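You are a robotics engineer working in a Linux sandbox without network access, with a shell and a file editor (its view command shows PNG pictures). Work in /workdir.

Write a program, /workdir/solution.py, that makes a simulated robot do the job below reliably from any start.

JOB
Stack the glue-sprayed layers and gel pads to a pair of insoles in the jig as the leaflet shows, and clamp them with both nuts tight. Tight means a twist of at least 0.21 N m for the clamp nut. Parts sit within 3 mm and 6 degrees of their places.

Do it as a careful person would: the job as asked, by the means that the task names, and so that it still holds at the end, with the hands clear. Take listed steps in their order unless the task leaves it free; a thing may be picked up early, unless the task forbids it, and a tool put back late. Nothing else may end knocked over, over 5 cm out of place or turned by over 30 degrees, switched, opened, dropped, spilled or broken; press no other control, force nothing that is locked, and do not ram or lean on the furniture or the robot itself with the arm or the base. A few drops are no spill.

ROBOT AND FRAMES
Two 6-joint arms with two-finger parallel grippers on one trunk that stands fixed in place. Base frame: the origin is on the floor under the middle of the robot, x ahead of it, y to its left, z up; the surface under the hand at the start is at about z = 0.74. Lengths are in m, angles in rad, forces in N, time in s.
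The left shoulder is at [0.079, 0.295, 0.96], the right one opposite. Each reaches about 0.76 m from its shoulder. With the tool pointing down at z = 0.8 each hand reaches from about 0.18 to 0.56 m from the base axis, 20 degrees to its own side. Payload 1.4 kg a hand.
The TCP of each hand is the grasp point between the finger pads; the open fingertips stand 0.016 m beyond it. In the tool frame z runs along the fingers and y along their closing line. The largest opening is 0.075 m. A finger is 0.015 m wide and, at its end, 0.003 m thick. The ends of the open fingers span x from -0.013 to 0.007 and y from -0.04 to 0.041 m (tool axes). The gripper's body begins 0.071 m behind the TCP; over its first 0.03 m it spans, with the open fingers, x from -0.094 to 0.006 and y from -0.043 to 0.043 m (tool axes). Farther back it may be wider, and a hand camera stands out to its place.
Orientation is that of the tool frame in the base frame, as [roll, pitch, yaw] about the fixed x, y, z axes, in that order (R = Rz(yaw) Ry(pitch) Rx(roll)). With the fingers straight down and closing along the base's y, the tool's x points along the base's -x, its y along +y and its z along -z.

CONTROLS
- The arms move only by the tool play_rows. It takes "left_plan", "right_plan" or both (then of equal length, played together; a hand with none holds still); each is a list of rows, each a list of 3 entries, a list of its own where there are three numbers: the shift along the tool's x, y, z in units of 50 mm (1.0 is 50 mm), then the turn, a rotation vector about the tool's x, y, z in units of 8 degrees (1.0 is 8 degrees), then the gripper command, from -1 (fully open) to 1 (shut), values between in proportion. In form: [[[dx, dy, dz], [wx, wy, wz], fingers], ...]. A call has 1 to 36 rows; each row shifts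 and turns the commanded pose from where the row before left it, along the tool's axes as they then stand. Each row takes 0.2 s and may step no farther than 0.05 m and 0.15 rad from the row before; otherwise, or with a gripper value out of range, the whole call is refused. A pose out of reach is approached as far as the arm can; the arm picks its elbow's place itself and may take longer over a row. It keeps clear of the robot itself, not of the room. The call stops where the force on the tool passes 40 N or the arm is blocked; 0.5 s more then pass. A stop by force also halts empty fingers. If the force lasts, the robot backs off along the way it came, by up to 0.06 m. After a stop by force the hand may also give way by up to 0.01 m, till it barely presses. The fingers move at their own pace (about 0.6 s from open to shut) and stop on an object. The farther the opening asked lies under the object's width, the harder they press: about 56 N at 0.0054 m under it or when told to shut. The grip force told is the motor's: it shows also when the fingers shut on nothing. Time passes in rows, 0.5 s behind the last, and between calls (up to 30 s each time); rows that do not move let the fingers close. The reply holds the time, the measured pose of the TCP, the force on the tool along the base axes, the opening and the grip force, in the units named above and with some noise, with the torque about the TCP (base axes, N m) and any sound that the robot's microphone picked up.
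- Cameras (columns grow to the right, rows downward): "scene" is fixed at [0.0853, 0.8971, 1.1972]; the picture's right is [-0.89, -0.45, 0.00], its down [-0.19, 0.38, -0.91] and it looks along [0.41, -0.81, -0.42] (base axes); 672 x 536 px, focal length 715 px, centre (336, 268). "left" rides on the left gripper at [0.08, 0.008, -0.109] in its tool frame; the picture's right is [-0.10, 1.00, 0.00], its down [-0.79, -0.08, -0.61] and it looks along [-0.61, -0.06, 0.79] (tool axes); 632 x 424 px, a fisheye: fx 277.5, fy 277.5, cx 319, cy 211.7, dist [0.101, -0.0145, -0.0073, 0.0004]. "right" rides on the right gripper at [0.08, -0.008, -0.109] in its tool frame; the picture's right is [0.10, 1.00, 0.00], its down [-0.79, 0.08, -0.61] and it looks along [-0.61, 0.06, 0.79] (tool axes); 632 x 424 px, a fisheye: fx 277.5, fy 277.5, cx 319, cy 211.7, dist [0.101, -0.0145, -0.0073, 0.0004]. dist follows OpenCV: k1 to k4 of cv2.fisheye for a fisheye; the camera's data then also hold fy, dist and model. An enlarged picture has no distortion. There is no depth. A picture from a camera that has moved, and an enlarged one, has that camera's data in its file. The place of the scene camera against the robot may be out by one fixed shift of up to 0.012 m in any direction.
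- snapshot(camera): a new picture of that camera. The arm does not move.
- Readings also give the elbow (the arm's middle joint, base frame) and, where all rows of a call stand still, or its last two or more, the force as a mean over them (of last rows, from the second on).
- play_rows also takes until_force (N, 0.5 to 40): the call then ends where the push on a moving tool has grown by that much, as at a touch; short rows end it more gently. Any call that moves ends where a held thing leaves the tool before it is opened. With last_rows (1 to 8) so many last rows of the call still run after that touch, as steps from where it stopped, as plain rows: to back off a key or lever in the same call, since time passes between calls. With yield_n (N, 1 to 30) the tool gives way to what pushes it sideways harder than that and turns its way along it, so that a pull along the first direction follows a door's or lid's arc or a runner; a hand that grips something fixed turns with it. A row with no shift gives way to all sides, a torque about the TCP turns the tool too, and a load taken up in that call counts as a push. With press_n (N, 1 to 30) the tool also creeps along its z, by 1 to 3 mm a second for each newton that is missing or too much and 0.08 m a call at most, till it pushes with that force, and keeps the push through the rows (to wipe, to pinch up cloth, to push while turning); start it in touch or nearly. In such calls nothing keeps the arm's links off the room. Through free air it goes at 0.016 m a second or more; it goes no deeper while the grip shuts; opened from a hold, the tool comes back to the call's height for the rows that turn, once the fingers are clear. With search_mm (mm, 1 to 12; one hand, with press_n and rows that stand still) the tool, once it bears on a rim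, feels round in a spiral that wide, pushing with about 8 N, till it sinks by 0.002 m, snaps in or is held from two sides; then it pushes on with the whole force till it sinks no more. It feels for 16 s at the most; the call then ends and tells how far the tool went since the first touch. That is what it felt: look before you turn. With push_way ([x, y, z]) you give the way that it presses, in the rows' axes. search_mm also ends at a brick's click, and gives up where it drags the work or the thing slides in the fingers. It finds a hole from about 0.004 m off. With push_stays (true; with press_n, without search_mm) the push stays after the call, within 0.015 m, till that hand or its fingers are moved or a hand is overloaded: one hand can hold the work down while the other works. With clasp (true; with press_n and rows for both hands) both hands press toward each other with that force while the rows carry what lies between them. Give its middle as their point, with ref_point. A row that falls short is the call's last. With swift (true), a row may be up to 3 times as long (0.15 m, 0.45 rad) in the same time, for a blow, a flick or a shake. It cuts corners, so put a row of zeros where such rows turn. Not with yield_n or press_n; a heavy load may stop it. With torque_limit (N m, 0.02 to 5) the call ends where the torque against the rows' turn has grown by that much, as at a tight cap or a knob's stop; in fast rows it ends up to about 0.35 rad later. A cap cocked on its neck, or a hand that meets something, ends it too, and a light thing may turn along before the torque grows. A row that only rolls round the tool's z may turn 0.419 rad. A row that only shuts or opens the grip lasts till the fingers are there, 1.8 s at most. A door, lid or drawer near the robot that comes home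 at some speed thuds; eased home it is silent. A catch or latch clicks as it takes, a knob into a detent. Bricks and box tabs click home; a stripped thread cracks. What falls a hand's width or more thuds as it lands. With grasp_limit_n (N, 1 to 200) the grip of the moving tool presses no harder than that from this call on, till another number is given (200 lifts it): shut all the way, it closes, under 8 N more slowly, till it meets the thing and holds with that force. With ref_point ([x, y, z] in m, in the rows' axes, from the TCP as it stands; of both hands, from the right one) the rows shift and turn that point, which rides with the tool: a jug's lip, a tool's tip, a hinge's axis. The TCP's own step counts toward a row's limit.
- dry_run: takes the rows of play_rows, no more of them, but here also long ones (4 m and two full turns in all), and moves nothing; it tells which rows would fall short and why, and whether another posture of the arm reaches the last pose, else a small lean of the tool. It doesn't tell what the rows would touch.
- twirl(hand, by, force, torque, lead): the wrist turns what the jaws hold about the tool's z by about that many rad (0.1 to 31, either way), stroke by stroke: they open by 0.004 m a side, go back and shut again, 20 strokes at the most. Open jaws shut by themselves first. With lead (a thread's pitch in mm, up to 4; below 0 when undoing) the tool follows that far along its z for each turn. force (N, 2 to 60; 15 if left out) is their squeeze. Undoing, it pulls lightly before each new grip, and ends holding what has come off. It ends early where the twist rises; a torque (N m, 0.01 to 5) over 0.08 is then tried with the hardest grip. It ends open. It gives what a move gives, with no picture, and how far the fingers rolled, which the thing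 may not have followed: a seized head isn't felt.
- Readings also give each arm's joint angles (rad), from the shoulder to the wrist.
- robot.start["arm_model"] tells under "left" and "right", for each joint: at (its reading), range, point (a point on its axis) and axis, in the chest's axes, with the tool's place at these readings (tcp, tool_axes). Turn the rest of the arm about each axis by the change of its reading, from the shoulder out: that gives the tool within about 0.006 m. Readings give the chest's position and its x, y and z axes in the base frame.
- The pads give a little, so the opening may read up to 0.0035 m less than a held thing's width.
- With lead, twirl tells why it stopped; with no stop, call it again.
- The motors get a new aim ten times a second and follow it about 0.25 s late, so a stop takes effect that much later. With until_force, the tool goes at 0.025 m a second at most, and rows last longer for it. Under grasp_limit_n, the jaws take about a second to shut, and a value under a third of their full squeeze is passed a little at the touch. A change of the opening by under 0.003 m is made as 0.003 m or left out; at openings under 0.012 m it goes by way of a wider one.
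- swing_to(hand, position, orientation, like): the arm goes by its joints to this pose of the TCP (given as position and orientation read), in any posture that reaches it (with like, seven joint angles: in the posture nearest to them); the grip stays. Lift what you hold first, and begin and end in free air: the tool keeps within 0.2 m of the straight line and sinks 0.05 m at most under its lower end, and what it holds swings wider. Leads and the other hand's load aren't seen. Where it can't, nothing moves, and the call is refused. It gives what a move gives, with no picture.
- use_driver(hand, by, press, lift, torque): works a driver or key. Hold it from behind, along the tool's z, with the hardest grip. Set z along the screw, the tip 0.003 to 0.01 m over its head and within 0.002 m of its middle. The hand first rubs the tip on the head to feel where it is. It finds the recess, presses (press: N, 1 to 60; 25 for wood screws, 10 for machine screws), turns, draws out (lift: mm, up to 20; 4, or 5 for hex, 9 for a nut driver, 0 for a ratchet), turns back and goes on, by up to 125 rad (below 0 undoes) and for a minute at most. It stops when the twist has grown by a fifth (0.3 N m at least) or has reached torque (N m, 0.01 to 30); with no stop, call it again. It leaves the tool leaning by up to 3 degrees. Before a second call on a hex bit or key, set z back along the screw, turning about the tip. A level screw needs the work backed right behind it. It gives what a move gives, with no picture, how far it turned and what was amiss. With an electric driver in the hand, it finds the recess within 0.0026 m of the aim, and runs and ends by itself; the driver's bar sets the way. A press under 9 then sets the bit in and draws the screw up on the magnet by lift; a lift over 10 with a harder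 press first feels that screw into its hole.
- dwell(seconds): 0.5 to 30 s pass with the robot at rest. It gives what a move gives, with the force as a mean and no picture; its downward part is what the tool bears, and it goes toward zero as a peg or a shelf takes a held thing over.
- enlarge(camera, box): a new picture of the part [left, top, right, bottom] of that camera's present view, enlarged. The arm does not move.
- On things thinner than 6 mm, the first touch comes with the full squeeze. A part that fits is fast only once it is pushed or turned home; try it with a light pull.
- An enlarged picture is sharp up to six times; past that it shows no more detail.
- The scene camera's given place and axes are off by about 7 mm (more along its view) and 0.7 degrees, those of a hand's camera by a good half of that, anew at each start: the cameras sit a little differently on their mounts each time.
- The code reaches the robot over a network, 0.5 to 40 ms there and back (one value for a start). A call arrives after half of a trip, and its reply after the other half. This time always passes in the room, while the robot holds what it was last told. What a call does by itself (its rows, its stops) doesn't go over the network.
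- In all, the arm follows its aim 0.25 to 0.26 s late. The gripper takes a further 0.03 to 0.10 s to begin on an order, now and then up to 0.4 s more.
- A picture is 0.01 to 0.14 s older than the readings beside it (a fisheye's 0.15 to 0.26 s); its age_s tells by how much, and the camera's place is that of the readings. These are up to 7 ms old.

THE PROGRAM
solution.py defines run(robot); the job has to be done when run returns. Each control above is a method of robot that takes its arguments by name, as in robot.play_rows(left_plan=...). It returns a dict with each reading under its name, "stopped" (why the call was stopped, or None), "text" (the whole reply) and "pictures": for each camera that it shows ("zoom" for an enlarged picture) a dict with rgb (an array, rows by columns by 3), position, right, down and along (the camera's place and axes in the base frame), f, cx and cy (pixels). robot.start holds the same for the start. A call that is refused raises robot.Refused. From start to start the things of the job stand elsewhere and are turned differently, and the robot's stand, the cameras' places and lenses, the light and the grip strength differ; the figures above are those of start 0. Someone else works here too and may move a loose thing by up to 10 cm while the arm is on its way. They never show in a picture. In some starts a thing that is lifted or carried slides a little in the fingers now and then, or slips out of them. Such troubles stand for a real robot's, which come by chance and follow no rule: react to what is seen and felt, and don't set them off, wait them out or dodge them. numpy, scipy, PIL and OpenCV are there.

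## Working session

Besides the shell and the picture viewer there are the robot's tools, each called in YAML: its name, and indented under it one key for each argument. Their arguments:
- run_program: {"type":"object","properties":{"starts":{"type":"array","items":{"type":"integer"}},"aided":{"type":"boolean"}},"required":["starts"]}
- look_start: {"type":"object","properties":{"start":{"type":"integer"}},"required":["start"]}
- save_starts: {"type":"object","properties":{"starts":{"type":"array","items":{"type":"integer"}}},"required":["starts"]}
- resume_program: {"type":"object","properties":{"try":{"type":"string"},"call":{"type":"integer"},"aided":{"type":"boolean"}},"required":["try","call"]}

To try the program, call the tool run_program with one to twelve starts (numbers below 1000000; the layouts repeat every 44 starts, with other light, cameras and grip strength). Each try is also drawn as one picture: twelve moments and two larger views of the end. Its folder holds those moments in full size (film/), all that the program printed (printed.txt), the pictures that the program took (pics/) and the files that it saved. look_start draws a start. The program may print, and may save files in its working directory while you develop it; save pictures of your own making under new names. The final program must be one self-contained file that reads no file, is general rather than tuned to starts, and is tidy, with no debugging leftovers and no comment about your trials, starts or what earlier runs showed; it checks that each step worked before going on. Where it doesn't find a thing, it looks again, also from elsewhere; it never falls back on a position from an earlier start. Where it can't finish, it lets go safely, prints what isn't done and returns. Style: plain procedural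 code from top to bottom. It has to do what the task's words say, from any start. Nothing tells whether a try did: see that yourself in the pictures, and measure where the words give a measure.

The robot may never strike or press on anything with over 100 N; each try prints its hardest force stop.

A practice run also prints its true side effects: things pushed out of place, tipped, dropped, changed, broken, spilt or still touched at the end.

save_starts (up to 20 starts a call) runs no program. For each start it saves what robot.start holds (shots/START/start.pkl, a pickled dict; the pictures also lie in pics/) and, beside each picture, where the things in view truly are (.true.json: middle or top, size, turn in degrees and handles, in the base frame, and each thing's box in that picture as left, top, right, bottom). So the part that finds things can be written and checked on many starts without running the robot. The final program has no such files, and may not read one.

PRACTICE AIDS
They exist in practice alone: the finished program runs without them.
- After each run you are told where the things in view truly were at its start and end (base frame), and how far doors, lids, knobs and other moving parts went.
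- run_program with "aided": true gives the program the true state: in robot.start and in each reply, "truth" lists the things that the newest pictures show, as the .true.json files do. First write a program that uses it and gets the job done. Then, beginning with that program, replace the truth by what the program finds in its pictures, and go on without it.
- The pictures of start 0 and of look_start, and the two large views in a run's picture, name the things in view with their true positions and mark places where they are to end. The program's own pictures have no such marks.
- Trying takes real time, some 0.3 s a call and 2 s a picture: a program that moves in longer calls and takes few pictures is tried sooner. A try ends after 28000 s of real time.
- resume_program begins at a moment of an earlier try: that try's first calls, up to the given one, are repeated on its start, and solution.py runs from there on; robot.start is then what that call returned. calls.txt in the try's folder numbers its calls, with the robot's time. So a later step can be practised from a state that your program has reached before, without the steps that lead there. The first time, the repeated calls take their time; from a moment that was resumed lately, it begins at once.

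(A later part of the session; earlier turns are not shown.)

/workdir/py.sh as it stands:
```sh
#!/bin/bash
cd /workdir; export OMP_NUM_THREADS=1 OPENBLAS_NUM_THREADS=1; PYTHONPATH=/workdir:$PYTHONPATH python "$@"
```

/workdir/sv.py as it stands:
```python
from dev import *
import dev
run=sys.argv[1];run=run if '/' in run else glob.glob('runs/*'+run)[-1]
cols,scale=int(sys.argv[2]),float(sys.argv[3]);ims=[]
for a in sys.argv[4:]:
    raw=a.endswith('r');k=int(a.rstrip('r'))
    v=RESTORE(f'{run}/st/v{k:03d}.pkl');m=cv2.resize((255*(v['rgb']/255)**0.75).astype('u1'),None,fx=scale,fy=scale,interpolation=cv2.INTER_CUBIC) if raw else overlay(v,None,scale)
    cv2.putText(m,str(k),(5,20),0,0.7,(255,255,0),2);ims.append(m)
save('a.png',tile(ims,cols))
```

run_program:
  starts: [52,54,55,45,50,61,64,60,57,44,63,66]
  aided: true

```text
start 52: the program ran to its end; ended at 1526 s after 843 calls; force stops 0; side effects: none; picture: runs/050_start52/film.png
truly, at the start (base frame, m): lay-up jig middle [0.545, 0.06, 0.772], turned -90.0 degrees; left-foot fibre board middle [0.595, 0.272, 0.758], turned -89.0 degrees; left-foot cut-out foam layer middle [0.593, 0.372, 0.759], turned -89.0 degrees; left-foot top cover middle [0.591, 0.472, 0.758], turned -89.0 degrees; left-foot press block middle [0.432, 0.313, 0.756], turned 1.0 degrees; heel gel pad middle [0.462, 0.488, 0.758], turned -89.0 degrees; arch gel pad middle [0.394, 0.496, 0.758], turned -89.0 degrees; ball gel pad middle [0.39, 0.446, 0.758], turned -89.0 degrees; toe gel pad middle [0.46, 0.441, 0.758], turned -89.0 degrees; right-foot fibre board middle [0.558, -0.14, 0.758], turned -91.0 degrees; right-foot cut-out foam layer middle [0.556, -0.24, 0.759], turned -91.0 degrees; right-foot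 top cover middle [0.555, -0.34, 0.758], turned -91.0 degrees; right-foot press block middle [0.395, -0.182, 0.756], turned 179.0 degrees; heel gel pad middle [0.426, -0.357, 0.758], turned -91.0 degrees; arch gel pad middle [0.358, -0.366, 0.758], turned -91.0 degrees; ball gel pad middle [0.354, -0.316, 0.758], turned -91.0 degrees
truly, at the end (base frame, m): lay-up jig middle [0.535, 0.059, 0.772], turned -91.0 degrees; left-foot fibre board middle [0.535, 0.111, 0.755], turned -91.0 degrees; left-foot cut-out foam layer middle [0.535, 0.111, 0.759], turned -91.0 degrees; left-foot top cover middle [0.535, 0.111, 0.763], turned -90.0 degrees; left-foot press block middle [0.537, 0.111, 0.772], turned -90.0 degrees; right-foot fibre board middle [0.534, 0.006, 0.755], turned -91.0 degrees; right-foot cut-out foam layer middle [0.534, 0.006, 0.759], turned -91.0 degrees; right-foot top cover middle [0.537, 0.007, 0.763], turned -91.0 degrees; right-foot press block middle [0.535, 0.006, 0.772], turned -90.0 degrees; clamp bar middle [0.535, 0.058, 0.783], turned -91.0 degrees; clamp nut middle [0.536, 0.162, 0.795], turned 163.0 degrees; clamp nut middle [0.534, -0.044, 0.795], turned -173.0 degrees; right-foot layer board middle [0.49, -0.233, 0.748], turned -91.0 degrees; left-foot layer board middle [0.527, 0.364, 0.748], turned -89.0 degrees; work t-shirt middle [0.703, 0.681, 0.788], its own corners (two of the hem, then the upper outer ends) [[0.711, 0.587, 0.748], [0.684, 0.692, 0.746], [0.832, 0.601, 0.756], [0.643, 0.613, 0.745]], the middle of its top edge [0.735, 0.792, 0.748], 12% lying open; laundry tub middle [0.725, 0.69, 0.782], turned 0.0 degrees
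Trying again: the fingers missed the right nut on its stud
The insoles are laid up and both nuts are tight.

start 54: the program ran to its end; ended at 399 s after 210 calls; force stops 9, the hardest at 48 N; side effects: none; picture: runs/050_start54/film.png
truly, at the start (base frame, m): lay-up jig middle [0.545, 0.01, 0.772], turned -90.0 degrees; left-foot fibre board middle [0.572, 0.211, 0.758], turned -90.0 degrees; left-foot cut-out foam layer middle [0.571, 0.311, 0.759], turned -90.0 degrees; left-foot top cover middle [0.57, 0.411, 0.758], turned -90.0 degrees; left-foot press block middle [0.409, 0.254, 0.756], turned 0.0 degrees; heel gel pad middle [0.442, 0.429, 0.758], turned -90.0 degrees; arch gel pad middle [0.374, 0.439, 0.758], turned -90.0 degrees; ball gel pad middle [0.369, 0.389, 0.758], turned -90.0 degrees; toe gel pad middle [0.439, 0.382, 0.758], turned -90.0 degrees; right-foot fibre board middle [0.571, -0.191, 0.758], turned -90.0 degrees; right-foot cut-out foam layer middle [0.571, -0.291, 0.759], turned -90.0 degrees; right-foot top cover middle [0.571, -0.391, 0.758], turned -90.0 degrees; right-foot press block middle [0.409, -0.236, 0.756], turned 180.0 degrees; heel gel pad middle [0.443, -0.41, 0.758], turned -90.0 degrees; arch gel pad middle [0.375, -0.42, 0.758], turned -90.0 degrees; ball gel pad middle [0.37, -0.37, 0.758], turned -90.0 degrees
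truly, at the end (base frame, m): lay-up jig middle [0.51, 0.01, 0.772], turned -90.0 degrees; left-foot fibre board middle [0.512, 0.061, 0.755], turned -91.0 degrees; left-foot cut-out foam layer middle [0.541, 0.148, 0.759], turned -88.0 degrees; left-foot top cover middle [0.57, 0.411, 0.758], turned -90.0 degrees; left-foot press block middle [0.409, 0.254, 0.756], turned 0.0 degrees; heel gel pad middle [0.442, 0.429, 0.758], turned -90.0 degrees; arch gel pad middle [0.374, 0.439, 0.758], turned -90.0 degrees; ball gel pad middle [0.369, 0.389, 0.758], turned -90.0 degrees; toe gel pad middle [0.439, 0.382, 0.758], turned -90.0 degrees; right-foot fibre board middle [0.51, -0.042, 0.755], turned -90.0 degrees; right-foot cut-out foam layer middle [0.571, -0.291, 0.759], turned -90.0 degrees; right-foot top cover middle [0.571, -0.391, 0.758], turned -90.0 degrees; right-foot press block middle [0.409, -0.236, 0.756], turned 180.0 degrees; heel gel pad middle [0.443, -0.41, 0.758], turned -90.0 degrees; arch gel pad middle [0.375, -0.42, 0.758], turned -90.0 degrees; ball gel pad middle [0.37, -0.37, 0.758], turned -90.0 degrees
Trying again: stopped in row 11 (left hand): the held thing left the tool; the commanded pose is now the measured one
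Trying again: stopped in row 3 (left hand): the force on the tool passed its limit at 45 N (the readings are from after the stop); the commanded pose is now the measured one
Trying again: stopped in row 3 (left hand): the force on the tool passed its limit at 47 N (the readings are from after the stop); the commanded pose is now the measured one
Trying again: stopped in row 3 (left hand): the force on the tool passed its limit at 45 N (the readings are from after the stop); the commanded pose is now the measured one
Trying again: stopped in row 3 (left hand): the force on the tool passed its limit at 45 N (the readings are from after the stop); the commanded pose is now the measured one
Trying again: stopped in row 3 (left hand): the force on the tool passed its limit at 48 N (the readings are from after the stop); the commanded pose is now the measured one
Trying again: stopped in row 3 (left hand): the force on the tool passed its limit at 45 N (the readings are from after the stop); the commanded pose is now the measured one
Trying again: stopped in row 3 (left hand): the force on the tool passed its limit at 46 N (the readings are from after the stop); the commanded pose is now the measured one
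Trying again: stopped in row 3 (left hand): the force on the tool passed its limit at 46 N (the readings are from after the stop); the commanded pose is now the measured one
Trying again: stopped in row 3 (left hand): the force on the tool passed its limit at 46 N (the readings are from after the stop); the commanded pose is now the measured one
Not done: the left foam isn't in place

start 55: the program ran to its end; ended at 1608 s after 867 calls; force stops 1, the hardest at 40 N; side effects: none; picture: runs/050_start55/film.png
truly, at the start (base frame, m): lay-up jig middle [0.545, 0.06, 0.772], turned -90.0 degrees; left-foot fibre board middle [0.6, 0.266, 0.758], turned -89.0 degrees; left-foot cut-out foam layer middle [0.598, 0.365, 0.759], turned -89.0 degrees; left-foot top cover middle [0.597, 0.465, 0.758], turned -89.0 degrees; left-foot press block middle [0.437, 0.307, 0.756], turned 1.0 degrees; heel gel pad middle [0.468, 0.482, 0.758], turned -89.0 degrees; arch gel pad middle [0.4, 0.491, 0.758], turned -89.0 degrees; ball gel pad middle [0.396, 0.441, 0.758], turned -89.0 degrees; toe gel pad middle [0.466, 0.435, 0.758], turned -89.0 degrees; right-foot fibre board middle [0.562, -0.141, 0.758], turned -88.0 degrees; right-foot cut-out foam layer middle [0.566, -0.241, 0.759], turned -88.0 degrees; right-foot top cover middle [0.57, -0.34, 0.758], turned -88.0 degrees; right-foot press block middle [0.401, -0.192, 0.756], turned -178.0 degrees; heel gel pad middle [0.443, -0.365, 0.758], turned -88.0 degrees; arch gel pad middle [0.375, -0.378, 0.758], turned -88.0 degrees; ball gel pad middle [0.368, -0.328, 0.758], turned -88.0 degrees
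truly, at the end (base frame, m): lay-up jig middle [0.525, 0.065, 0.772], turned -92.0 degrees; left-foot fibre board middle [0.526, 0.117, 0.755], turned -92.0 degrees; left-foot cut-out foam layer middle [0.525, 0.118, 0.759], turned -91.0 degrees; left-foot top cover middle [0.526, 0.118, 0.763], turned -92.0 degrees; left-foot press block middle [0.525, 0.118, 0.772], turned -91.0 degrees; right-foot fibre board middle [0.523, 0.013, 0.755], turned -92.0 degrees; right-foot cut-out foam layer middle [0.523, 0.012, 0.759], turned -92.0 degrees; right-foot top cover middle [0.524, 0.012, 0.763], turned -91.0 degrees; right-foot press block middle [0.523, 0.013, 0.772], turned -91.0 degrees; clamp bar middle [0.525, 0.064, 0.783], turned -92.0 degrees; clamp nut middle [0.528, 0.168, 0.795], turned 150.0 degrees; clamp nut middle [0.522, -0.038, 0.795], turned -130.0 degrees; right-foot layer board middle [0.5, -0.237, 0.748], turned -88.0 degrees; left-foot layer board middle [0.532, 0.358, 0.748], turned -89.0 degrees; work t-shirt middle [0.703, 0.681, 0.788], its own corners (two of the hem, then the upper outer ends) [[0.711, 0.587, 0.748], [0.684, 0.692, 0.746], [0.832, 0.601, 0.756], [0.643, 0.613, 0.745]], the middle of its top edge [0.735, 0.792, 0.748], 12% lying open; laundry tub middle [0.725, 0.69, 0.782], turned 0.0 degrees
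Trying again: stopped in row 3 (right hand): the force on the tool passed its limit at 40 N (the readings are from after the stop); the commanded pose is now the measured one
Trying again: the right nut isn't on its stud
The insoles are laid up and both nuts are tight.
Trying again: stopped in row 3 (right hand): the arm was blocked; the commanded pose is now the measured one

start 45: the program ran to its end; ended at 1621 s after 880 calls; force stops 0; side effects: none; picture: runs/050_start45/film.png
truly, at the start (base frame, m): lay-up jig middle [0.595, 0.01, 0.772], turned -90.0 degrees; left-foot fibre board middle [0.629, 0.226, 0.758], turned -85.0 degrees; left-foot cut-out foam layer middle [0.621, 0.326, 0.759], turned -85.0 degrees; left-foot top cover middle [0.612, 0.426, 0.758], turned -85.0 degrees; left-foot press block middle [0.464, 0.257, 0.756], turned 5.0 degrees; heel gel pad middle [0.483, 0.433, 0.758], turned -85.0 degrees; arch gel pad middle [0.414, 0.438, 0.758], turned -85.0 degrees; ball gel pad middle [0.414, 0.387, 0.758], turned -85.0 degrees; toe gel pad middle [0.484, 0.386, 0.758], turned -85.0 degrees; right-foot fibre board middle [0.621, -0.191, 0.758], turned -90.0 degrees; right-foot cut-out foam layer middle [0.621, -0.291, 0.759], turned -90.0 degrees; right-foot top cover middle [0.621, -0.391, 0.758], turned -90.0 degrees; right-foot press block middle [0.459, -0.236, 0.756], turned 180.0 degrees; heel gel pad middle [0.493, -0.41, 0.758], turned -90.0 degrees; arch gel pad middle [0.425, -0.42, 0.758], turned -90.0 degrees; ball gel pad middle [0.42, -0.37, 0.758], turned -90.0 degrees
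truly, at the end (base frame, m): lay-up jig middle [0.582, 0.013, 0.772], turned -86.0 degrees; left-foot fibre board middle [0.578, 0.065, 0.755], turned -86.0 degrees; left-foot cut-out foam layer middle [0.578, 0.065, 0.759], turned -86.0 degrees; left-foot top cover middle [0.581, 0.065, 0.763], turned -87.0 degrees; left-foot press block middle [0.58, 0.065, 0.772], turned -87.0 degrees; right-foot fibre board middle [0.585, -0.039, 0.755], turned -86.0 degrees; right-foot cut-out foam layer middle [0.584, -0.04, 0.759], turned -87.0 degrees; right-foot top cover middle [0.586, -0.039, 0.763], turned -87.0 degrees; right-foot press block middle [0.586, -0.04, 0.772], turned -86.0 degrees; clamp bar middle [0.582, 0.012, 0.783], turned -86.0 degrees; clamp nut middle [0.576, 0.115, 0.795], turned 167.0 degrees; clamp nut middle [0.589, -0.09, 0.794], turned 173.0 degrees; right-foot layer board middle [0.555, -0.285, 0.748], turned -90.0 degrees; left-foot layer board middle [0.555, 0.314, 0.748], turned -85.0 degrees; work t-shirt middle [0.753, 0.631, 0.788], its own corners (two of the hem, then the upper outer ends) [[0.761, 0.537, 0.748], [0.734, 0.642, 0.746], [0.882, 0.551, 0.756], [0.693, 0.562, 0.745]], the middle of its top edge [0.785, 0.742, 0.748], 12% lying open
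Trying again: the fingers missed the right board
The insoles are laid up and both nuts are tight.
Trying again: stopped in row 3 (left hand): the arm was blocked; the commanded pose is now the measured one

start 50: the program ran to its end; ended at 586 s after 243 calls; force stops 0; side effects: none; picture: runs/050_start50/film.png
truly, at the start (base frame, m): lay-up jig middle [0.595, -0.09, 0.772], turned -90.0 degrees; left-foot fibre board middle [0.628, 0.117, 0.758], turned -87.0 degrees; left-foot cut-out foam layer middle [0.624, 0.217, 0.759], turned -87.0 degrees; left-foot top cover middle [0.619, 0.317, 0.758], turned -87.0 degrees; left-foot press block middle [0.464, 0.154, 0.756], turned 3.0 degrees; heel gel pad middle [0.49, 0.33, 0.758], turned -87.0 degrees; arch gel pad middle [0.421, 0.337, 0.758], turned -87.0 degrees; ball gel pad middle [0.419, 0.286, 0.758], turned -87.0 degrees; toe gel pad middle [0.489, 0.283, 0.758], turned -87.0 degrees; right-foot fibre board middle [0.621, -0.291, 0.758], turned -90.0 degrees; right-foot cut-out foam layer middle [0.621, -0.391, 0.759], turned -90.0 degrees; right-foot top cover middle [0.621, -0.491, 0.758], turned -90.0 degrees; right-foot press block middle [0.459, -0.336, 0.756], turned 180.0 degrees; heel gel pad middle [0.493, -0.51, 0.758], turned -90.0 degrees; arch gel pad middle [0.425, -0.52, 0.758], turned -90.0 degrees; ball gel pad middle [0.42, -0.47, 0.758], turned -90.0 degrees
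truly, at the end (base frame, m): lay-up jig middle [0.468, -0.087, 0.772], turned -91.0 degrees; left-foot fibre board middle [0.47, -0.035, 0.755], turned -91.0 degrees; left-foot cut-out foam layer middle [0.469, -0.035, 0.759], turned -91.0 degrees; left-foot top cover middle [0.619, 0.317, 0.758], turned -87.0 degrees; left-foot press block middle [0.464, 0.154, 0.756], turned 3.0 degrees; heel gel pad middle [0.49, 0.33, 0.758], turned -87.0 degrees; arch gel pad middle [0.421, 0.337, 0.758], turned -87.0 degrees; ball gel pad middle [0.419, 0.286, 0.758], turned -87.0 degrees; toe gel pad middle [0.489, 0.283, 0.758], turned -87.0 degrees; right-foot fibre board middle [0.469, -0.141, 0.755], turned -90.0 degrees; right-foot cut-out foam layer middle [0.621, -0.391, 0.759], turned -90.0 degrees; right-foot top cover middle [0.621, -0.491, 0.758], turned -90.0 degrees; right-foot press block middle [0.459, -0.336, 0.756], turned 180.0 degrees; heel gel pad middle [0.493, -0.51, 0.758], turned -90.0 degrees; arch gel pad middle [0.425, -0.52, 0.758], turned -90.0 degrees; ball gel pad middle [0.42, -0.47, 0.758], turned -90.0 degrees
Trying again: the bar isn't where it was
Trying again: the fingers missed the right foam
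Not done: the right foam isn't found

start 61: the program ran to its end; ended at 1884 s after 1037 calls; force stops 0; side effects: none; picture: runs/050_start61/film.png
truly, at the start (base frame, m): lay-up jig middle [0.645, -0.04, 0.772], turned -90.0 degrees; left-foot fibre board middle [0.69, 0.173, 0.758], turned -87.0 degrees; left-foot cut-out foam layer middle [0.686, 0.273, 0.759], turned -87.0 degrees; left-foot top cover middle [0.681, 0.373, 0.758], turned -87.0 degrees; left-foot press block middle [0.526, 0.21, 0.756], turned 3.0 degrees; heel gel pad middle [0.552, 0.386, 0.758], turned -87.0 degrees; arch gel pad middle [0.484, 0.393, 0.758], turned -87.0 degrees; ball gel pad middle [0.481, 0.343, 0.758], turned -87.0 degrees; toe gel pad middle [0.551, 0.339, 0.758], turned -87.0 degrees; right-foot fibre board middle [0.671, -0.241, 0.758], turned -90.0 degrees; right-foot cut-out foam layer middle [0.671, -0.341, 0.759], turned -90.0 degrees; right-foot top cover middle [0.671, -0.441, 0.758], turned -90.0 degrees; right-foot press block middle [0.509, -0.286, 0.756], turned 180.0 degrees; heel gel pad middle [0.543, -0.46, 0.758], turned -90.0 degrees; arch gel pad middle [0.475, -0.47, 0.758], turned -90.0 degrees; ball gel pad middle [0.47, -0.42, 0.758], turned -90.0 degrees
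truly, at the end (base frame, m): lay-up jig middle [0.629, -0.042, 0.772], turned -91.0 degrees; left-foot fibre board middle [0.629, 0.01, 0.755], turned -91.0 degrees; left-foot cut-out foam layer middle [0.629, 0.01, 0.759], turned -91.0 degrees; left-foot top cover middle [0.631, 0.01, 0.763], turned -91.0 degrees; left-foot press block middle [0.631, 0.01, 0.772], turned -91.0 degrees; right-foot fibre board middle [0.628, -0.094, 0.755], turned -90.0 degrees; right-foot cut-out foam layer middle [0.628, -0.095, 0.759], turned -91.0 degrees; right-foot top cover middle [0.629, -0.094, 0.763], turned -91.0 degrees; right-foot press block middle [0.627, -0.094, 0.772], turned -90.0 degrees; clamp bar middle [0.63, -0.043, 0.783], turned -91.0 degrees; clamp nut middle [0.631, 0.061, 0.795], turned -66.0 degrees; clamp nut middle [0.628, -0.145, 0.794], turned 11.0 degrees; right-foot layer board middle [0.605, -0.335, 0.748], turned -90.0 degrees; left-foot layer board middle [0.62, 0.264, 0.748], turned -87.0 degrees; work t-shirt middle [0.803, 0.581, 0.788], its own corners (two of the hem, then the upper outer ends) [[0.811, 0.487, 0.748], [0.783, 0.592, 0.746], [0.932, 0.501, 0.756], [0.743, 0.512, 0.745]], the middle of its top edge [0.835, 0.692, 0.748], 12% lying open; laundry tub middle [0.825, 0.59, 0.782], turned 0.0 degrees
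Trying again: the left board doesn't lie flat in its nest
Trying again: stopped in row 7 (left hand): the held thing left the tool; the commanded pose is now the measured one
Trying again: the right arch doesn't lie flush in its cut-out
Trying again: the left nut hasn't gone down over the stud
Trying again: the right nut isn't where it was
Trying again: the fingers missed the left nut on its stud
The insoles are laid up and both nuts are tight.
Trying again: stopped in row 3 (right hand): the arm was blocked; the commanded pose is now the measured one

start 64: the program ran to its end; ended at 777 s after 377 calls; force stops 0; side effects: none; picture: runs/050_start64/film.png
truly, at the start (base frame, m): lay-up jig middle [0.465, -0.09, 0.772], turned 91.0 degrees; left-foot fibre board middle [0.522, 0.127, 0.758], turned -87.0 degrees; left-foot cut-out foam layer middle [0.517, 0.226, 0.759], turned -87.0 degrees; left-foot top cover middle [0.511, 0.326, 0.758], turned -87.0 degrees; left-foot press block middle [0.357, 0.162, 0.756], turned 3.0 degrees; heel gel pad middle [0.382, 0.338, 0.758], turned -87.0 degrees; arch gel pad middle [0.314, 0.345, 0.758], turned -87.0 degrees; ball gel pad middle [0.311, 0.294, 0.758], turned -87.0 degrees; toe gel pad middle [0.382, 0.291, 0.758], turned -87.0 degrees; right-foot fibre board middle [0.506, -0.31, 0.758], turned -91.0 degrees; right-foot cut-out foam layer middle [0.504, -0.41, 0.759], turned -91.0 degrees; right-foot top cover middle [0.502, -0.51, 0.758], turned -91.0 degrees; right-foot press block middle [0.342, -0.352, 0.756], turned 179.0 degrees; heel gel pad middle [0.373, -0.527, 0.758], turned -91.0 degrees; arch gel pad middle [0.305, -0.536, 0.758], turned -91.0 degrees; ball gel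 pad middle [0.301, -0.485, 0.758], turned -91.0 degrees
truly, at the end (base frame, m): lay-up jig middle [0.337, -0.085, 0.772], turned 90.0 degrees; left-foot fibre board middle [0.336, -0.136, 0.755], turned 90.0 degrees; left-foot cut-out foam layer middle [0.335, -0.136, 0.759], turned 91.0 degrees; left-foot top cover middle [0.511, 0.326, 0.758], turned -87.0 degrees; left-foot press block middle [0.357, 0.162, 0.756], turned 3.0 degrees; heel gel pad middle [0.402, -0.127, 0.759], turned -90.0 degrees; arch gel pad middle [0.35, -0.135, 0.759], turned -90.0 degrees; ball gel pad middle [0.311, 0.294, 0.758], turned -87.0 degrees; toe gel pad middle [0.382, 0.291, 0.758], turned -87.0 degrees; right-foot fibre board middle [0.336, -0.034, 0.756], turned 89.0 degrees; right-foot cut-out foam layer middle [0.336, -0.034, 0.76], turned 89.0 degrees; right-foot top cover middle [0.502, -0.51, 0.758], turned -91.0 degrees; right-foot press block middle [0.342, -0.352, 0.756], turned 179.0 degrees; heel gel pad middle [0.402, -0.043, 0.759], turned -93.0 degrees; arch gel pad middle [0.35, -0.035, 0.759], turned -92.0 degrees; ball gel pad middle [0.301, -0.485, 0.758], turned -91.0 degrees
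Trying again: the left hand can't reach the left toe and its place
Trying again: the left hand can't reach the left toe and its place
Trying again: the left hand can't reach the left toe and its place
Trying again: the left hand can't reach the left toe and its place
Trying again: the left hand can't reach the left toe and its place
Trying again: the left hand can't reach the left toe and its place
Trying again: the left hand can't reach the left toe and its place
Trying again: the left hand can't reach the left toe and its place
Trying again: the left hand can't reach the left toe and its place
Trying again: the left hand can't reach the left toe and its place
Not done: the left toe isn't in place

start 60: the program ran to its end; ended at 1747 s after 920 calls; force stops 0; side effects: none; picture: runs/050_start60/film.png
truly, at the start (base frame, m): lay-up jig middle [0.576, 0.01, 0.772], turned 176.0 degrees; left-foot fibre board middle [0.616, 0.214, 0.758], turned -90.0 degrees; left-foot cut-out foam layer middle [0.616, 0.314, 0.759], turned -90.0 degrees; left-foot top cover middle [0.617, 0.414, 0.758], turned -90.0 degrees; left-foot press block middle [0.453, 0.259, 0.756], turned 0.0 degrees; heel gel pad middle [0.489, 0.434, 0.758], turned -90.0 degrees; arch gel pad middle [0.421, 0.444, 0.758], turned -90.0 degrees; ball gel pad middle [0.415, 0.394, 0.758], turned -90.0 degrees; toe gel pad middle [0.485, 0.387, 0.758], turned -90.0 degrees; right-foot fibre board middle [0.621, -0.191, 0.758], turned -90.0 degrees; right-foot cut-out foam layer middle [0.621, -0.291, 0.759], turned -90.0 degrees; right-foot top cover middle [0.621, -0.391, 0.758], turned -90.0 degrees; right-foot press block middle [0.459, -0.236, 0.756], turned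 180.0 degrees; heel gel pad middle [0.493, -0.41, 0.758], turned -90.0 degrees; arch gel pad middle [0.425, -0.42, 0.758], turned -90.0 degrees; ball gel pad middle [0.42, -0.37, 0.758], turned -90.0 degrees
truly, at the end (base frame, m): lay-up jig middle [0.412, 0.003, 0.771], turned 177.0 degrees; left-foot fibre board middle [0.463, 0.0, 0.755], turned 178.0 degrees; left-foot cut-out foam layer middle [0.464, 0.0, 0.759], turned 178.0 degrees; left-foot top cover middle [0.465, 0.001, 0.763], turned 177.0 degrees; left-foot press block middle [0.465, 0.002, 0.771], turned 177.0 degrees; right-foot fibre board middle [0.36, 0.005, 0.754], turned 177.0 degrees; right-foot cut-out foam layer middle [0.361, 0.004, 0.758], turned 177.0 degrees; right-foot top cover middle [0.361, 0.006, 0.762], turned 176.0 degrees; right-foot press block middle [0.359, 0.006, 0.77], turned 177.0 degrees; heel gel pad middle [0.458, -0.411, 0.751], turned -77.0 degrees; clamp bar middle [0.412, 0.004, 0.782], turned 177.0 degrees; clamp nut middle [0.309, 0.008, 0.792], turned 87.0 degrees; clamp nut middle [0.515, -0.002, 0.795], turned 117.0 degrees; right-foot layer board middle [0.555, -0.285, 0.748], turned -90.0 degrees; left-foot layer board middle [0.55, 0.308, 0.748], turned -90.0 degrees; work t-shirt middle [0.753, 0.631, 0.788], its own corners (two of the hem, then the upper outer ends) [[0.761, 0.537, 0.748], [0.734, 0.642, 0.746], [0.882, 0.551, 0.756], [0.693, 0.562, 0.745]], the middle of its top edge [0.785, 0.742, 0.748], 12% lying open
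Trying again: the right heel doesn't sit right in the fingers
Trying again: stopped in row 8 (right hand): the held thing left the tool; the commanded pose is now the measured one
Trying again: the fingers missed the right nut on its stud
The insoles are laid up and both nuts are tight.

start 57: the program ran to its end; ended at 1420 s after 729 calls; force stops 0; side effects: none; picture: runs/050_start57/film.png
truly, at the start (base frame, m): lay-up jig middle [0.495, 0.01, 0.772], turned -90.0 degrees; left-foot fibre board middle [0.517, 0.208, 0.758], turned -89.0 degrees; left-foot cut-out foam layer middle [0.516, 0.308, 0.759], turned -89.0 degrees; left-foot top cover middle [0.515, 0.408, 0.758], turned -89.0 degrees; left-foot press block middle [0.354, 0.251, 0.756], turned 1.0 degrees; heel gel pad middle [0.386, 0.426, 0.758], turned -89.0 degrees; arch gel pad middle [0.318, 0.435, 0.758], turned -89.0 degrees; ball gel pad middle [0.313, 0.385, 0.758], turned -89.0 degrees; toe gel pad middle [0.384, 0.379, 0.758], turned -89.0 degrees; right-foot fibre board middle [0.511, -0.189, 0.758], turned -90.0 degrees; right-foot cut-out foam layer middle [0.511, -0.289, 0.759], turned -90.0 degrees; right-foot top cover middle [0.51, -0.389, 0.758], turned -90.0 degrees; right-foot press block middle [0.348, -0.232, 0.756], turned 180.0 degrees; heel gel pad middle [0.381, -0.407, 0.758], turned -90.0 degrees; arch gel pad middle [0.313, -0.417, 0.758], turned -90.0 degrees; ball gel pad middle [0.309, -0.367, 0.758], turned -90.0 degrees
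truly, at the end (base frame, m): lay-up jig middle [0.495, 0.01, 0.772], turned -90.0 degrees; left-foot fibre board middle [0.494, 0.062, 0.755], turned -90.0 degrees; left-foot cut-out foam layer middle [0.494, 0.062, 0.759], turned -90.0 degrees; left-foot top cover middle [0.495, 0.062, 0.763], turned -90.0 degrees; left-foot press block middle [0.495, 0.062, 0.772], turned -90.0 degrees; right-foot fibre board middle [0.495, -0.042, 0.755], turned -90.0 degrees; right-foot cut-out foam layer middle [0.494, -0.042, 0.759], turned -90.0 degrees; right-foot top cover middle [0.496, -0.042, 0.763], turned -90.0 degrees; right-foot press block middle [0.495, -0.043, 0.772], turned -90.0 degrees; clamp bar middle [0.495, 0.01, 0.783], turned -90.0 degrees; clamp nut middle [0.495, 0.113, 0.795], turned -108.0 degrees; clamp nut middle [0.495, -0.093, 0.795], turned -137.0 degrees; right-foot layer board middle [0.444, -0.283, 0.748], turned -90.0 degrees; left-foot layer board middle [0.449, 0.301, 0.748], turned -89.0 degrees; work t-shirt middle [0.653, 0.631, 0.788], its own corners (two of the hem, then the upper outer ends) [[0.661, 0.537, 0.748], [0.634, 0.642, 0.746], [0.782, 0.551, 0.756], [0.593, 0.563, 0.745]], the middle of its top edge [0.685, 0.742, 0.748], 12% lying open
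Trying again: stopped in row 6 (right hand): the held thing left the tool; the commanded pose is now the measured one
Trying again: the bar isn't where it was
The insoles are laid up and both nuts are tight.

start 44: the program ran to its end; ended at 1609 s after 852 calls; force stops 0; side effects: none; picture: runs/050_start44/film.png
truly, at the start (base frame, m): lay-up jig middle [0.545, 0.06, 0.772], turned -90.0 degrees; left-foot fibre board middle [0.565, 0.264, 0.758], turned -88.0 degrees; left-foot cut-out foam layer middle [0.561, 0.364, 0.759], turned -88.0 degrees; left-foot top cover middle [0.557, 0.464, 0.758], turned -88.0 degrees; left-foot press block middle [0.401, 0.302, 0.756], turned 2.0 degrees; heel gel pad middle [0.428, 0.477, 0.758], turned -88.0 degrees; arch gel pad middle [0.36, 0.485, 0.758], turned -88.0 degrees; ball gel pad middle [0.357, 0.435, 0.758], turned -88.0 degrees; toe gel pad middle [0.427, 0.43, 0.758], turned -88.0 degrees; right-foot fibre board middle [0.571, -0.141, 0.758], turned -90.0 degrees; right-foot cut-out foam layer middle [0.571, -0.241, 0.759], turned -90.0 degrees; right-foot top cover middle [0.571, -0.341, 0.758], turned -90.0 degrees; right-foot press block middle [0.391, -0.177, 0.756], turned -170.0 degrees; heel gel pad middle [0.443, -0.36, 0.758], turned -90.0 degrees; arch gel pad middle [0.375, -0.37, 0.758], turned -90.0 degrees; ball gel pad middle [0.37, -0.32, 0.758], turned -90.0 degrees
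truly, at the end (base frame, m): lay-up jig middle [0.526, 0.062, 0.772], turned -92.0 degrees; left-foot fibre board middle [0.527, 0.115, 0.755], turned -92.0 degrees; left-foot cut-out foam layer middle [0.527, 0.115, 0.759], turned -92.0 degrees; left-foot top cover middle [0.527, 0.115, 0.763], turned -92.0 degrees; left-foot press block middle [0.529, 0.113, 0.772], turned -92.0 degrees; right-foot fibre board middle [0.524, 0.01, 0.755], turned -92.0 degrees; right-foot cut-out foam layer middle [0.523, 0.009, 0.759], turned -93.0 degrees; right-foot top cover middle [0.526, 0.01, 0.763], turned -92.0 degrees; right-foot press block middle [0.526, 0.009, 0.772], turned -92.0 degrees; clamp bar middle [0.526, 0.061, 0.783], turned -92.0 degrees; clamp nut middle [0.53, 0.165, 0.795], turned -160.0 degrees; clamp nut middle [0.523, -0.041, 0.795], turned -73.0 degrees; right-foot layer board middle [0.505, -0.235, 0.748], turned -90.0 degrees; left-foot layer board middle [0.495, 0.355, 0.748], turned -88.0 degrees; work t-shirt middle [0.703, 0.681, 0.788], its own corners (two of the hem, then the upper outer ends) [[0.711, 0.587, 0.748], [0.684, 0.692, 0.746], [0.832, 0.601, 0.756], [0.643, 0.613, 0.745]], the middle of its top edge [0.735, 0.792, 0.748], 12% lying open
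Trying again: the right block isn't where it was
The insoles are laid up and both nuts are tight.

start 63: the program ran to its end; ended at 477 s after 244 calls; force stops 0; side effects: none; picture: runs/050_start63/film.png
truly, at the start (base frame, m): lay-up jig middle [0.645, -0.04, 0.772], turned -90.0 degrees; left-foot fibre board middle [0.682, 0.174, 0.758], turned -89.0 degrees; left-foot cut-out foam layer middle [0.679, 0.274, 0.759], turned -89.0 degrees; left-foot top cover middle [0.677, 0.374, 0.758], turned -89.0 degrees; left-foot press block middle [0.518, 0.214, 0.756], turned 1.0 degrees; heel gel pad middle [0.548, 0.39, 0.758], turned -89.0 degrees; arch gel pad middle [0.48, 0.398, 0.758], turned -89.0 degrees; ball gel pad middle [0.476, 0.348, 0.758], turned -89.0 degrees; toe gel pad middle [0.546, 0.342, 0.758], turned -89.0 degrees; right-foot fibre board middle [0.671, -0.237, 0.758], turned -90.0 degrees; right-foot cut-out foam layer middle [0.671, -0.337, 0.759], turned -90.0 degrees; right-foot top cover middle [0.672, -0.437, 0.758], turned -90.0 degrees; right-foot press block middle [0.508, -0.283, 0.756], turned -180.0 degrees; heel gel pad middle [0.544, -0.457, 0.758], turned -90.0 degrees; arch gel pad middle [0.476, -0.468, 0.758], turned -90.0 degrees; ball gel pad middle [0.471, -0.418, 0.758], turned -90.0 degrees
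truly, at the end (base frame, m): lay-up jig middle [0.515, -0.046, 0.772], turned -89.0 degrees; left-foot fibre board middle [0.515, 0.005, 0.755], turned -90.0 degrees; left-foot cut-out foam layer middle [0.516, 0.007, 0.759], turned -90.0 degrees; left-foot top cover middle [0.677, 0.374, 0.758], turned -89.0 degrees; left-foot press block middle [0.518, 0.214, 0.756], turned 1.0 degrees; heel gel pad middle [0.548, 0.39, 0.758], turned -89.0 degrees; arch gel pad middle [0.48, 0.398, 0.758], turned -89.0 degrees; ball gel pad middle [0.476, 0.348, 0.758], turned -89.0 degrees; toe gel pad middle [0.546, 0.342, 0.758], turned -89.0 degrees; right-foot fibre board middle [0.517, -0.098, 0.755], turned -89.0 degrees; right-foot cut-out foam layer middle [0.671, -0.337, 0.759], turned -90.0 degrees; right-foot top cover middle [0.672, -0.437, 0.758], turned -90.0 degrees; right-foot press block middle [0.508, -0.283, 0.756], turned -180.0 degrees; heel gel pad middle [0.544, -0.457, 0.758], turned -90.0 degrees; arch gel pad middle [0.476, -0.468, 0.758], turned -90.0 degrees; ball gel pad middle [0.471, -0.418, 0.758], turned -90.0 degrees
Trying again: the fingers missed the left board
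Trying again: the fingers missed the right foam
Trying again: the right hand can't reach the right foam and its place
Trying again: the right hand can't reach the right foam and its place
Trying again: the right hand can't reach the right foam and its place
Trying again: the right hand can't reach the right foam and its place
Trying again: the right hand can't reach the right foam and its place
Trying again: the right hand can't reach the right foam and its place
Trying again: the right hand can't reach the right foam and its place
Trying again: the right hand can't reach the right foam and its place
Trying again: the right hand can't reach the right foam and its place
Not done: the right foam isn't in place

start 66: the program ran to its end; ended at 1597 s after 851 calls; force stops 0; side effects: none; picture: runs/050_start66/film.png
truly, at the start (base frame, m): lay-up jig middle [0.595, 0.01, 0.772], turned -90.0 degrees; left-foot fibre board middle [0.627, 0.209, 0.758], turned -91.0 degrees; left-foot cut-out foam layer middle [0.629, 0.309, 0.759], turned -91.0 degrees; left-foot top cover middle [0.63, 0.409, 0.758], turned -91.0 degrees; left-foot press block middle [0.465, 0.256, 0.756], turned -1.0 degrees; heel gel pad middle [0.502, 0.43, 0.758], turned -91.0 degrees; arch gel pad middle [0.434, 0.441, 0.758], turned -91.0 degrees; ball gel pad middle [0.429, 0.391, 0.758], turned -91.0 degrees; toe gel pad middle [0.498, 0.383, 0.758], turned -91.0 degrees; right-foot fibre board middle [0.617, -0.212, 0.758], turned -95.0 degrees; right-foot cut-out foam layer middle [0.609, -0.312, 0.759], turned -95.0 degrees; right-foot top cover middle [0.601, -0.412, 0.758], turned -95.0 degrees; right-foot press block middle [0.452, -0.244, 0.756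], turned 175.0 degrees; heel gel pad middle [0.472, -0.42, 0.758], turned -95.0 degrees; arch gel pad middle [0.403, -0.425, 0.758], turned -95.0 degrees; ball gel pad middle [0.402, -0.375, 0.758], turned -95.0 degrees
truly, at the end (base frame, m): lay-up jig middle [0.58, 0.012, 0.772], turned -90.0 degrees; left-foot fibre board middle [0.579, 0.065, 0.755], turned -89.0 degrees; left-foot cut-out foam layer middle [0.579, 0.065, 0.759], turned -89.0 degrees; left-foot top cover middle [0.578, 0.065, 0.763], turned -89.0 degrees; left-foot press block middle [0.579, 0.064, 0.772], turned -89.0 degrees; right-foot fibre board middle [0.58, -0.04, 0.755], turned -89.0 degrees; right-foot cut-out foam layer middle [0.579, -0.04, 0.759], turned -89.0 degrees; right-foot top cover middle [0.58, -0.04, 0.763], turned -90.0 degrees; right-foot press block middle [0.58, -0.041, 0.772], turned -90.0 degrees; clamp bar middle [0.579, 0.011, 0.783], turned -90.0 degrees; clamp nut middle [0.579, 0.115, 0.795], turned -9.0 degrees; clamp nut middle [0.581, -0.091, 0.795], turned -33.0 degrees; right-foot layer board middle [0.544, -0.301, 0.748], turned -95.0 degrees; left-foot layer board middle [0.562, 0.304, 0.748], turned -91.0 degrees; work t-shirt middle [0.753, 0.631, 0.788], its own corners (two of the hem, then the upper outer ends) [[0.761, 0.537, 0.748], [0.734, 0.642, 0.746], [0.882, 0.551, 0.756], [0.693, 0.562, 0.745]], the middle of its top edge [0.785, 0.742, 0.748], 12% lying open; lay-up leaflet middle [0.847, -0.068, 0.873], turned -91.0 degrees
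The insoles are laid up and both nuts are tight.
Trying again: stopped in row 3 (left hand): the arm was blocked; the commanded pose is now the measured one
```

```bash
cd /workdir; for s in 45 50 63; do echo == $s; grep -B6 -A1 -E "fingers missed the (left|right) (foam|board)" runs/050_start$s/log.txt | grep -v TRUE | cut -c1-220; done; grep -h -E "GRIP (left|right) (foam|board|cover)" runs/04[89]_*/log.txt runs/050_*/log.txt | awk '{print $4, int($5*2+0.5)/2}' | sort | uniq -c | tr '\n' ';'; grep -h -B1 AFTER runs/050_*/log.txt | grep -v "^--" | paste - -
```

```text
== 45
[112] grasp right board 14.00 0.00
[114] look right [-2.5 -0.6 -1.0 0.8 2.0 0.7] Rtray:29/0.97 Rfoam:252/0.92 Rcover:206/0.95 Rblock:29/1.00 jig:186/0.94 bar:22/0.86 Rboard:200/1.00 ODD 
[114] BEFORE right board 200/1.00
[117] settled 2 [-0.2 0.1 0.7]
[118] GRIP right board 33.60
[119] MISHAP the fingers missed the right board
[123] look right [-2.1 -0.1 -1.0 -1.7 1.9 1.0] Lboard:244/0.90 Rtray:90/0.97 Rfoam:408/1.00 Rcover:258/0.85 Rblock:230/1.00 Rheel:85/1.00 Rarch:41/0.88 Rball:39/1.00 Rtoe:61/1.00 jig:697/0.82 bar:182/0.85 Rnut:133/0.93 O
== 50
[171] grasp right foam 14.00 0.00
[173] look right [0.9 0.3 0.3 -0.9 3.0 -1.2] Rtray:55/0.95 Rcover:151/0.93 Rheel:47/0.91 Rtoe:39/0.87 jig:30/0.97 bar:120/0.72 Rfoam:435/0.90 ODD 
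[173] BEFORE right foam 435/0.90
[176] settled 2 [0.2 -0.0 0.5]
[177] GRIP right foam 41.60
[178] MISHAP the fingers missed the right foam
[182] look right [-0.4 0.7 -0.2 -3.5 -0.7 -1.2] Lfoam:251/0.98 Rtray:102/0.92 Rboard:207/0.86 Rcover:167/0.78 Rblock:234/1.00 Rheel:85/1.00 Rarch:100/1.00 Rball:96/1.00 Rtoe:61/1.00 jig:393/0.67 bar:351/0.85 Rnut:133/0.9
== 63
[108] === checkpoint pulled clock 215.70 real 292 cpu 26
[108] grasp left board 30.00 0.00
[110] look left [-0.3 1.3 0.4 -1.5 -0.2 0.0] Ltray:26/0.96 Lfoam:325/0.97 Lcover:239/0.96 Lblock:59/1.00 jig:82/0.83 Lboard:227/0.98 ODD 
[110] BEFORE left board 227/0.98
[112] settled 1 [2.1 -2.1 -0.8]
[113] GRIP left board 42.20
[114] MISHAP the fingers missed the left board
[118] look left [1.6 0.9 -0.3 -0.4 -2.0 0.5] Ltray:154/0.97 Lfoam:308/1.00 Lcover:256/0.96 Lblock:246/0.97 Lheel:86/1.00 Larch:101/1.00 Lball:97/1.00 Ltoe:61/0.95 jig:786/0.90 Lnut:148/0.92 ODD 
--
[191] grasp right foam 24.00 0.00
[193] look right [0.1 0.6 0.2 -1.4 0.6 -0.9] Rtray:56/0.96 Rcover:173/0.94 Rheel:37/1.00 Rtoe:39/1.00 jig:27/0.96 bar:124/0.95 Rfoam:433/0.96 ODD 
[193] BEFORE right foam 433/0.96
[195] settled 1 [0.9 0.9 0.2]
[196] GRIP right foam 39.80
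[197] MISHAP the fingers missed the right foam
[201] look right [-0.7 1.2 0.9 -2.3 -4.8 -0.8] Lboard:153/0.85 Lfoam:434/1.00 Rtray:161/0.94 Rboard:238/0.92 Rcover:165/0.94 Rblock:252/0.94 Rheel:86/0.98 Rarch:101/0.97 Rball:95/1.00 Rtoe:60/0.97 jig:575/0.86 bar:359/0.
      1 board 33.5;      1 board 42;      1 board 47;     27 board 47.5;     46 board 48;     13 board 48.5;      1 cover 47;     31 cover 47.5;     29 cover 48;     15 cover 48.5;      1 foam 40;      1 foam 41.5;     17 foam 47.5;     50 foam 48;     10 foam 48.5;[834] TWISTS (0.32 0.51 0.72)	[835] AFTER 10.00 True
[847] TWISTS (0.32 0.53)	[848] AFTER 20.00 True
[855] TWISTS (0.18 0.40 0.71)	[856] AFTER 22.00 True
[875] TWISTS (0.14 0.31 0.24 0.26 0.03 0.09 0.29 0.47 0.50 0.59)	[876] AFTER 26.00 True
[823] TWISTS (0.18 0.41 0.60)	[824] AFTER 8.00 True
[838] TWISTS (0.14 0.30 0.35 0.16 0.33 0.38 0.53)	[839] AFTER 20.00 True
[849] TWISTS (0.18 0.43 0.58)	[850] AFTER 10.00 True
[862] TWISTS (0.17 0.19 0.41 0.51 0.64)	[863] AFTER 16.00 True
[1000] TWISTS (0.20 0.10 0.10 0.25 0.12 0.36 0.33 0.44 0.44 0.52 0.67)	[1001] AFTER 40.00 True
[1032] TWISTS (0.27 0.24 0.28 0.19 0.33 0.36 0.39 0.39 0.31 0.25 0.26 0.40 0.40 0.34 0.30 0.31 0.36 0.36 0.33 0.31 0.24 0.33 0.30 0.30)	[1033] AFTER 36.00 False
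[836] TWISTS (0.18 0.42 0.37 0.37 0.30 0.32 0.16 0.16)	[837] AFTER 24.00 False
[846] TWISTS (0.23 0.53)	[847] AFTER 28.00 True
```

```bash
cd /workdir; awk -F'[][]' '$2>=171 && $2<=200' runs/050_start50/log.txt | grep -v TRUE | cut -c1-200; awk -F'[][]' '$2>=191 && $2<=215' runs/050_start63/log.txt | grep -v TRUE | cut -c1-200;  sed -n 172,180p runs/050_start50/calls.txt; ./py.sh sv.py 050_start50 2 1 173 182 184 186
```

```text
[171] grasp right foam 14.00 0.00
[173] look right [0.9 0.3 0.3 -0.9 3.0 -1.2] Rtray:55/0.95 Rcover:151/0.93 Rheel:47/0.91 Rtoe:39/0.87 jig:30/0.97 bar:120/0.72 Rfoam:435/0.90 ODD 
[173] BEFORE right foam 435/0.90
[176] settled 2 [0.2 -0.0 0.5]
[177] GRIP right foam 41.60
[178] MISHAP the fingers missed the right foam
[182] look right [-0.4 0.7 -0.2 -3.5 -0.7 -1.2] Lfoam:251/0.98 Rtray:102/0.92 Rboard:207/0.86 Rcover:167/0.78 Rblock:234/1.00 Rheel:85/1.00 Rarch:100/1.00 Rball:96/1.00 Rtoe:61/1.00 jig:393/0.67 bar:3
[182] seed right foam 0.18 0.79 [633 -392] True
[182] seed right foam 0.10 0.23 [537 -444] False
[182] seed right foam 0.09 0.24 [469 -542] False
[182] seed right foam 0.09 0.32 [587 -324] False
[182] seed right foam 0.09 0.09 [485 -456] False
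[184] look right [0.0 0.2 -0.2 -3.6 -0.8 -0.3] Rtray:100/0.81 Rboard:88/0.74 Rcover:139/0.89 Rblock:178/1.00 Rheel:87/1.00 Rarch:101/0.91 Rball:97/1.00 Rtoe:60/0.98 jig:147/0.84 bar:343/0.87 Rnut:158/
[186] look right [-0.3 -0.4 0.0 0.2 2.0 0.7] Lboard:142/0.46 Lfoam:443/0.99 Rtray:90/0.88 Rboard:225/0.88 Rcover:255/0.73 Rblock:133/1.00 Rtoe:15/1.00 jig:613/0.66 ODD 
[186] EXAMINE right foam (0.09 0.11) [-8.2 6.6 -10.1] 0.38 671 0.52 [659 -356 15.6] lean 12.78 -84.48
[186] level 0.37 [21.9 12.9 4.9]
[188] look right [-0.3 0.7 -0.1 -4.5 -3.1 -0.2] Rtray:94/0.85 Rcover:177/0.85 Rblock:90/1.00 Rheel:85/1.00 Rarch:100/0.99 Rball:96/1.00 Rtoe:60/1.00 bar:197/0.88 Rnut:139/0.90 ODD jig:15/0.40
[190] look right [0.5 0.3 1.3 -3.5 0.1 -0.6] Lboard:139/0.46 Lfoam:435/0.94 Rtray:99/0.97 Rboard:222/0.96 Rcover:208/0.84 Rblock:223/0.99 Rheel:84/1.00 Rarch:46/1.00 Rball:46/1.00 Rtoe:60/1.00 jig:609
[190] EXAMINE right foam (0.09 0.10) [-2.3 6.5 18.5] 0.26 851 0.33 [531 -445 20.4] lean 5.20 -108.61
[190] level 0.27 [20.0 11.0 3.0]
[192] look right [-0.7 -0.2 -0.1 -0.6 -5.0 0.1] Lfoam:48/0.90 Rtray:104/0.88 Rboard:94/0.52 Rcover:135/0.77 Rblock:225/1.00 Rheel:87/1.00 Rarch:101/0.97 Rball:97/1.00 Rtoe:61/0.93 jig:203/0.80 bar:330
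[192] seed right foam 0.15 0.82 [633 -394] True
[192] seed right foam 0.08 0.19 [483 -430] False
[192] seed right foam 0.08 0.30 [635 -330] False
[192] seed right foam 0.08 0.31 [689 -426] False
[192] seed right foam 0.08 0.24 [539 -436] False
[194] look right [-0.3 0.5 0.5 -1.9 -5.1 0.2] Rtray:101/0.89 Rboard:15/0.93 Rcover:109/0.58 Rblock:122/1.00 Rheel:86/1.00 Rarch:100/0.62 Rball:96/1.00 Rtoe:61/1.00 jig:62/0.76 bar:245/0.90 Rnut:146/0.
[196] look right [0.3 0.6 1.0 -3.8 2.1 -0.4] Lboard:140/0.46 Lfoam:438/0.99 Rtray:96/0.93 Rboard:223/0.91 Rcover:252/0.84 Rblock:194/1.00 Rheel:85/1.00 Rtoe:59/1.00 jig:620/0.64 bar:183/0.84 ODD 
[196] EXAMINE right foam (0.15 0.12) [46.0 -33.1 -6.0] 0.32 595 0.36 [708 -386 11.5] lean 2.68 -175.53
[196] level 0.30 [14.7 5.7 -2.3]
[198] look right [-0.1 0.0 -0.7 -3.0 -1.7 -0.4] Rtray:99/0.87 Rboard:85/0.76 Rcover:144/0.81 Rblock:173/1.00 Rheel:86/1.00 Rarch:101/0.92 Rball:97/1.00 Rtoe:60/1.00 jig:142/0.85 bar:342/0.85 Rnut:158/
[200] look right [-0.1 -0.1 0.2 0.1 -0.2 0.3] Lboard:142/0.46 Lfoam:443/0.99 Rtray:91/0.87 Rboard:227/0.87 Rcover:256/0.72 Rblock:135/1.00 Rtoe:21/1.00 jig:617/0.64 ODD 
[200] EXAMINE right foam (0.10 0.17) [-26.7 5.9 -0.9] 0.37 660 0.50 [653 -353 27.7] lean 11.84 -86.49
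[200] level 0.34 [25.2 16.2 8.2]
[191] grasp right foam 24.00 0.00
[193] look right [0.1 0.6 0.2 -1.4 0.6 -0.9] Rtray:56/0.96 Rcover:173/0.94 Rheel:37/1.00 Rtoe:39/1.00 jig:27/0.96 bar:124/0.95 Rfoam:433/0.96 ODD 
[193] BEFORE right foam 433/0.96
[195] settled 1 [0.9 0.9 0.2]
[196] GRIP right foam 39.80
[197] MISHAP the fingers missed the right foam
[201] look right [-0.7 1.2 0.9 -2.3 -4.8 -0.8] Lboard:153/0.85 Lfoam:434/1.00 Rtray:161/0.94 Rboard:238/0.92 Rcover:165/0.94 Rblock:252/0.94 Rheel:86/0.98 Rarch:101/0.97 Rball:95/1.00 Rtoe:60/0.97 jig
[201] seed right foam 0.20 0.84 [656 -353] True
[201] seed right foam 0.12 0.35 [636 -315] False
[201] seed right foam 0.11 0.25 [550 -387] False
[201] seed right foam 0.09 0.32 [590 -405] False
[201] seed right foam 0.09 0.37 [706 -389] False
[203] look right [-0.2 1.6 1.3 -2.1 -4.4 -0.6] Lfoam:13/1.00 Rtray:105/0.96 Rboard:126/0.74 Rcover:145/0.90 Rblock:238/0.94 Rheel:86/1.00 Rarch:101/0.78 Rball:98/1.00 Rtoe:61/0.98 jig:258/0.90 bar:330
[205] look right [-1.0 -0.6 -0.1 0.4 0.3 -0.5] Lboard:127/0.85 Lfoam:390/1.00 Rtray:98/0.89 Rboard:175/0.96 Rcover:254/0.92 Rblock:236/1.00 Rheel:85/1.00 Rtoe:60/0.97 jig:468/0.85 ODD bar:7/0.00
[205] EXAMINE right foam (0.13 0.17) [-14.8 -7.9 -0.9] 0.23 527 0.43 [729 -292 6.5] lean 15.85 -158.88
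[205] level 0.22 [7.2 -1.8 -9.8]
[207] look right [-0.4 1.4 0.0 -2.3 -3.9 -1.0] Rtray:109/0.94 Rboard:74/0.70 Rcover:84/0.93 Rblock:243/1.00 Rheel:86/1.00 Rarch:101/0.96 Rball:96/1.00 Rtoe:55/0.98 jig:174/0.85 bar:245/0.98 Rnut:141/0
[209] look right [-0.6 0.5 1.0 -2.5 1.0 -1.9] Lboard:145/0.67 Lfoam:438/1.00 Rtray:106/0.97 Rboard:228/0.97 Rcover:238/0.90 Rblock:248/1.00 Rheel:84/1.00 Rarch:40/1.00 Rball:86/1.00 Rtoe:60/1.00 jig:5
[209] EXAMINE right foam (0.12 0.17) [-53.3 -31.0 -17.4] 0.51 468 0.49 [757 -335 26.3] lean 38.46 -135.62
[211] look right [0.0 1.6 0.6 -1.4 -4.9 -0.1] Lboard:82/0.94 Lfoam:172/1.00 Rtray:115/0.97 Rboard:149/0.89 Rcover:119/0.90 Rblock:243/0.98 Rheel:86/0.99 Rarch:101/0.90 Rball:97/1.00 Rtoe:61/0.95 jig:3
[211] seed right foam 0.17 0.84 [652 -359] True
[211] seed right foam 0.14 0.25 [688 -241] False
[211] seed right foam 0.14 0.39 [612 -287] False
[211] seed right foam 0.11 0.36 [656 -397] False
[211] seed right foam 0.10 0.21 [670 -205] False
[213] look right [-0.3 1.6 1.2 -0.6 -3.7 -1.5] Lboard:76/0.84 Lfoam:139/1.00 Rtray:112/0.97 Rboard:157/0.75 Rcover:103/0.91 Rblock:242/0.95 Rheel:86/0.95 Rarch:101/0.79 Rball:97/1.00 Rtoe:61/0.95 jig:
[215] look right [-0.4 -0.5 0.1 1.2 -1.1 -1.0] Lboard:108/0.98 Lfoam:343/1.00 Rtray:93/0.90 Rboard:157/0.98 Rcover:254/0.89 Rblock:240/1.00 Rheel:51/1.00 Rtoe:61/0.97 jig:452/0.87 ODD 
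[215] EXAMINE right foam (0.12 0.15) [-18.6 -16.5 -7.2] 0.90 463 0.87 [790 -253 13.1] lean 35.41 -100.67
172 356.3 s play_rows
173 356.8 s snapshot
174 358.5 s play_rows
175 359.7 s play_rows
176 360.8 s play_rows
177 362.1 s play_rows
178 363.4 s play_rows
179 364.9 s dwell
180 367.2 s play_rows
```

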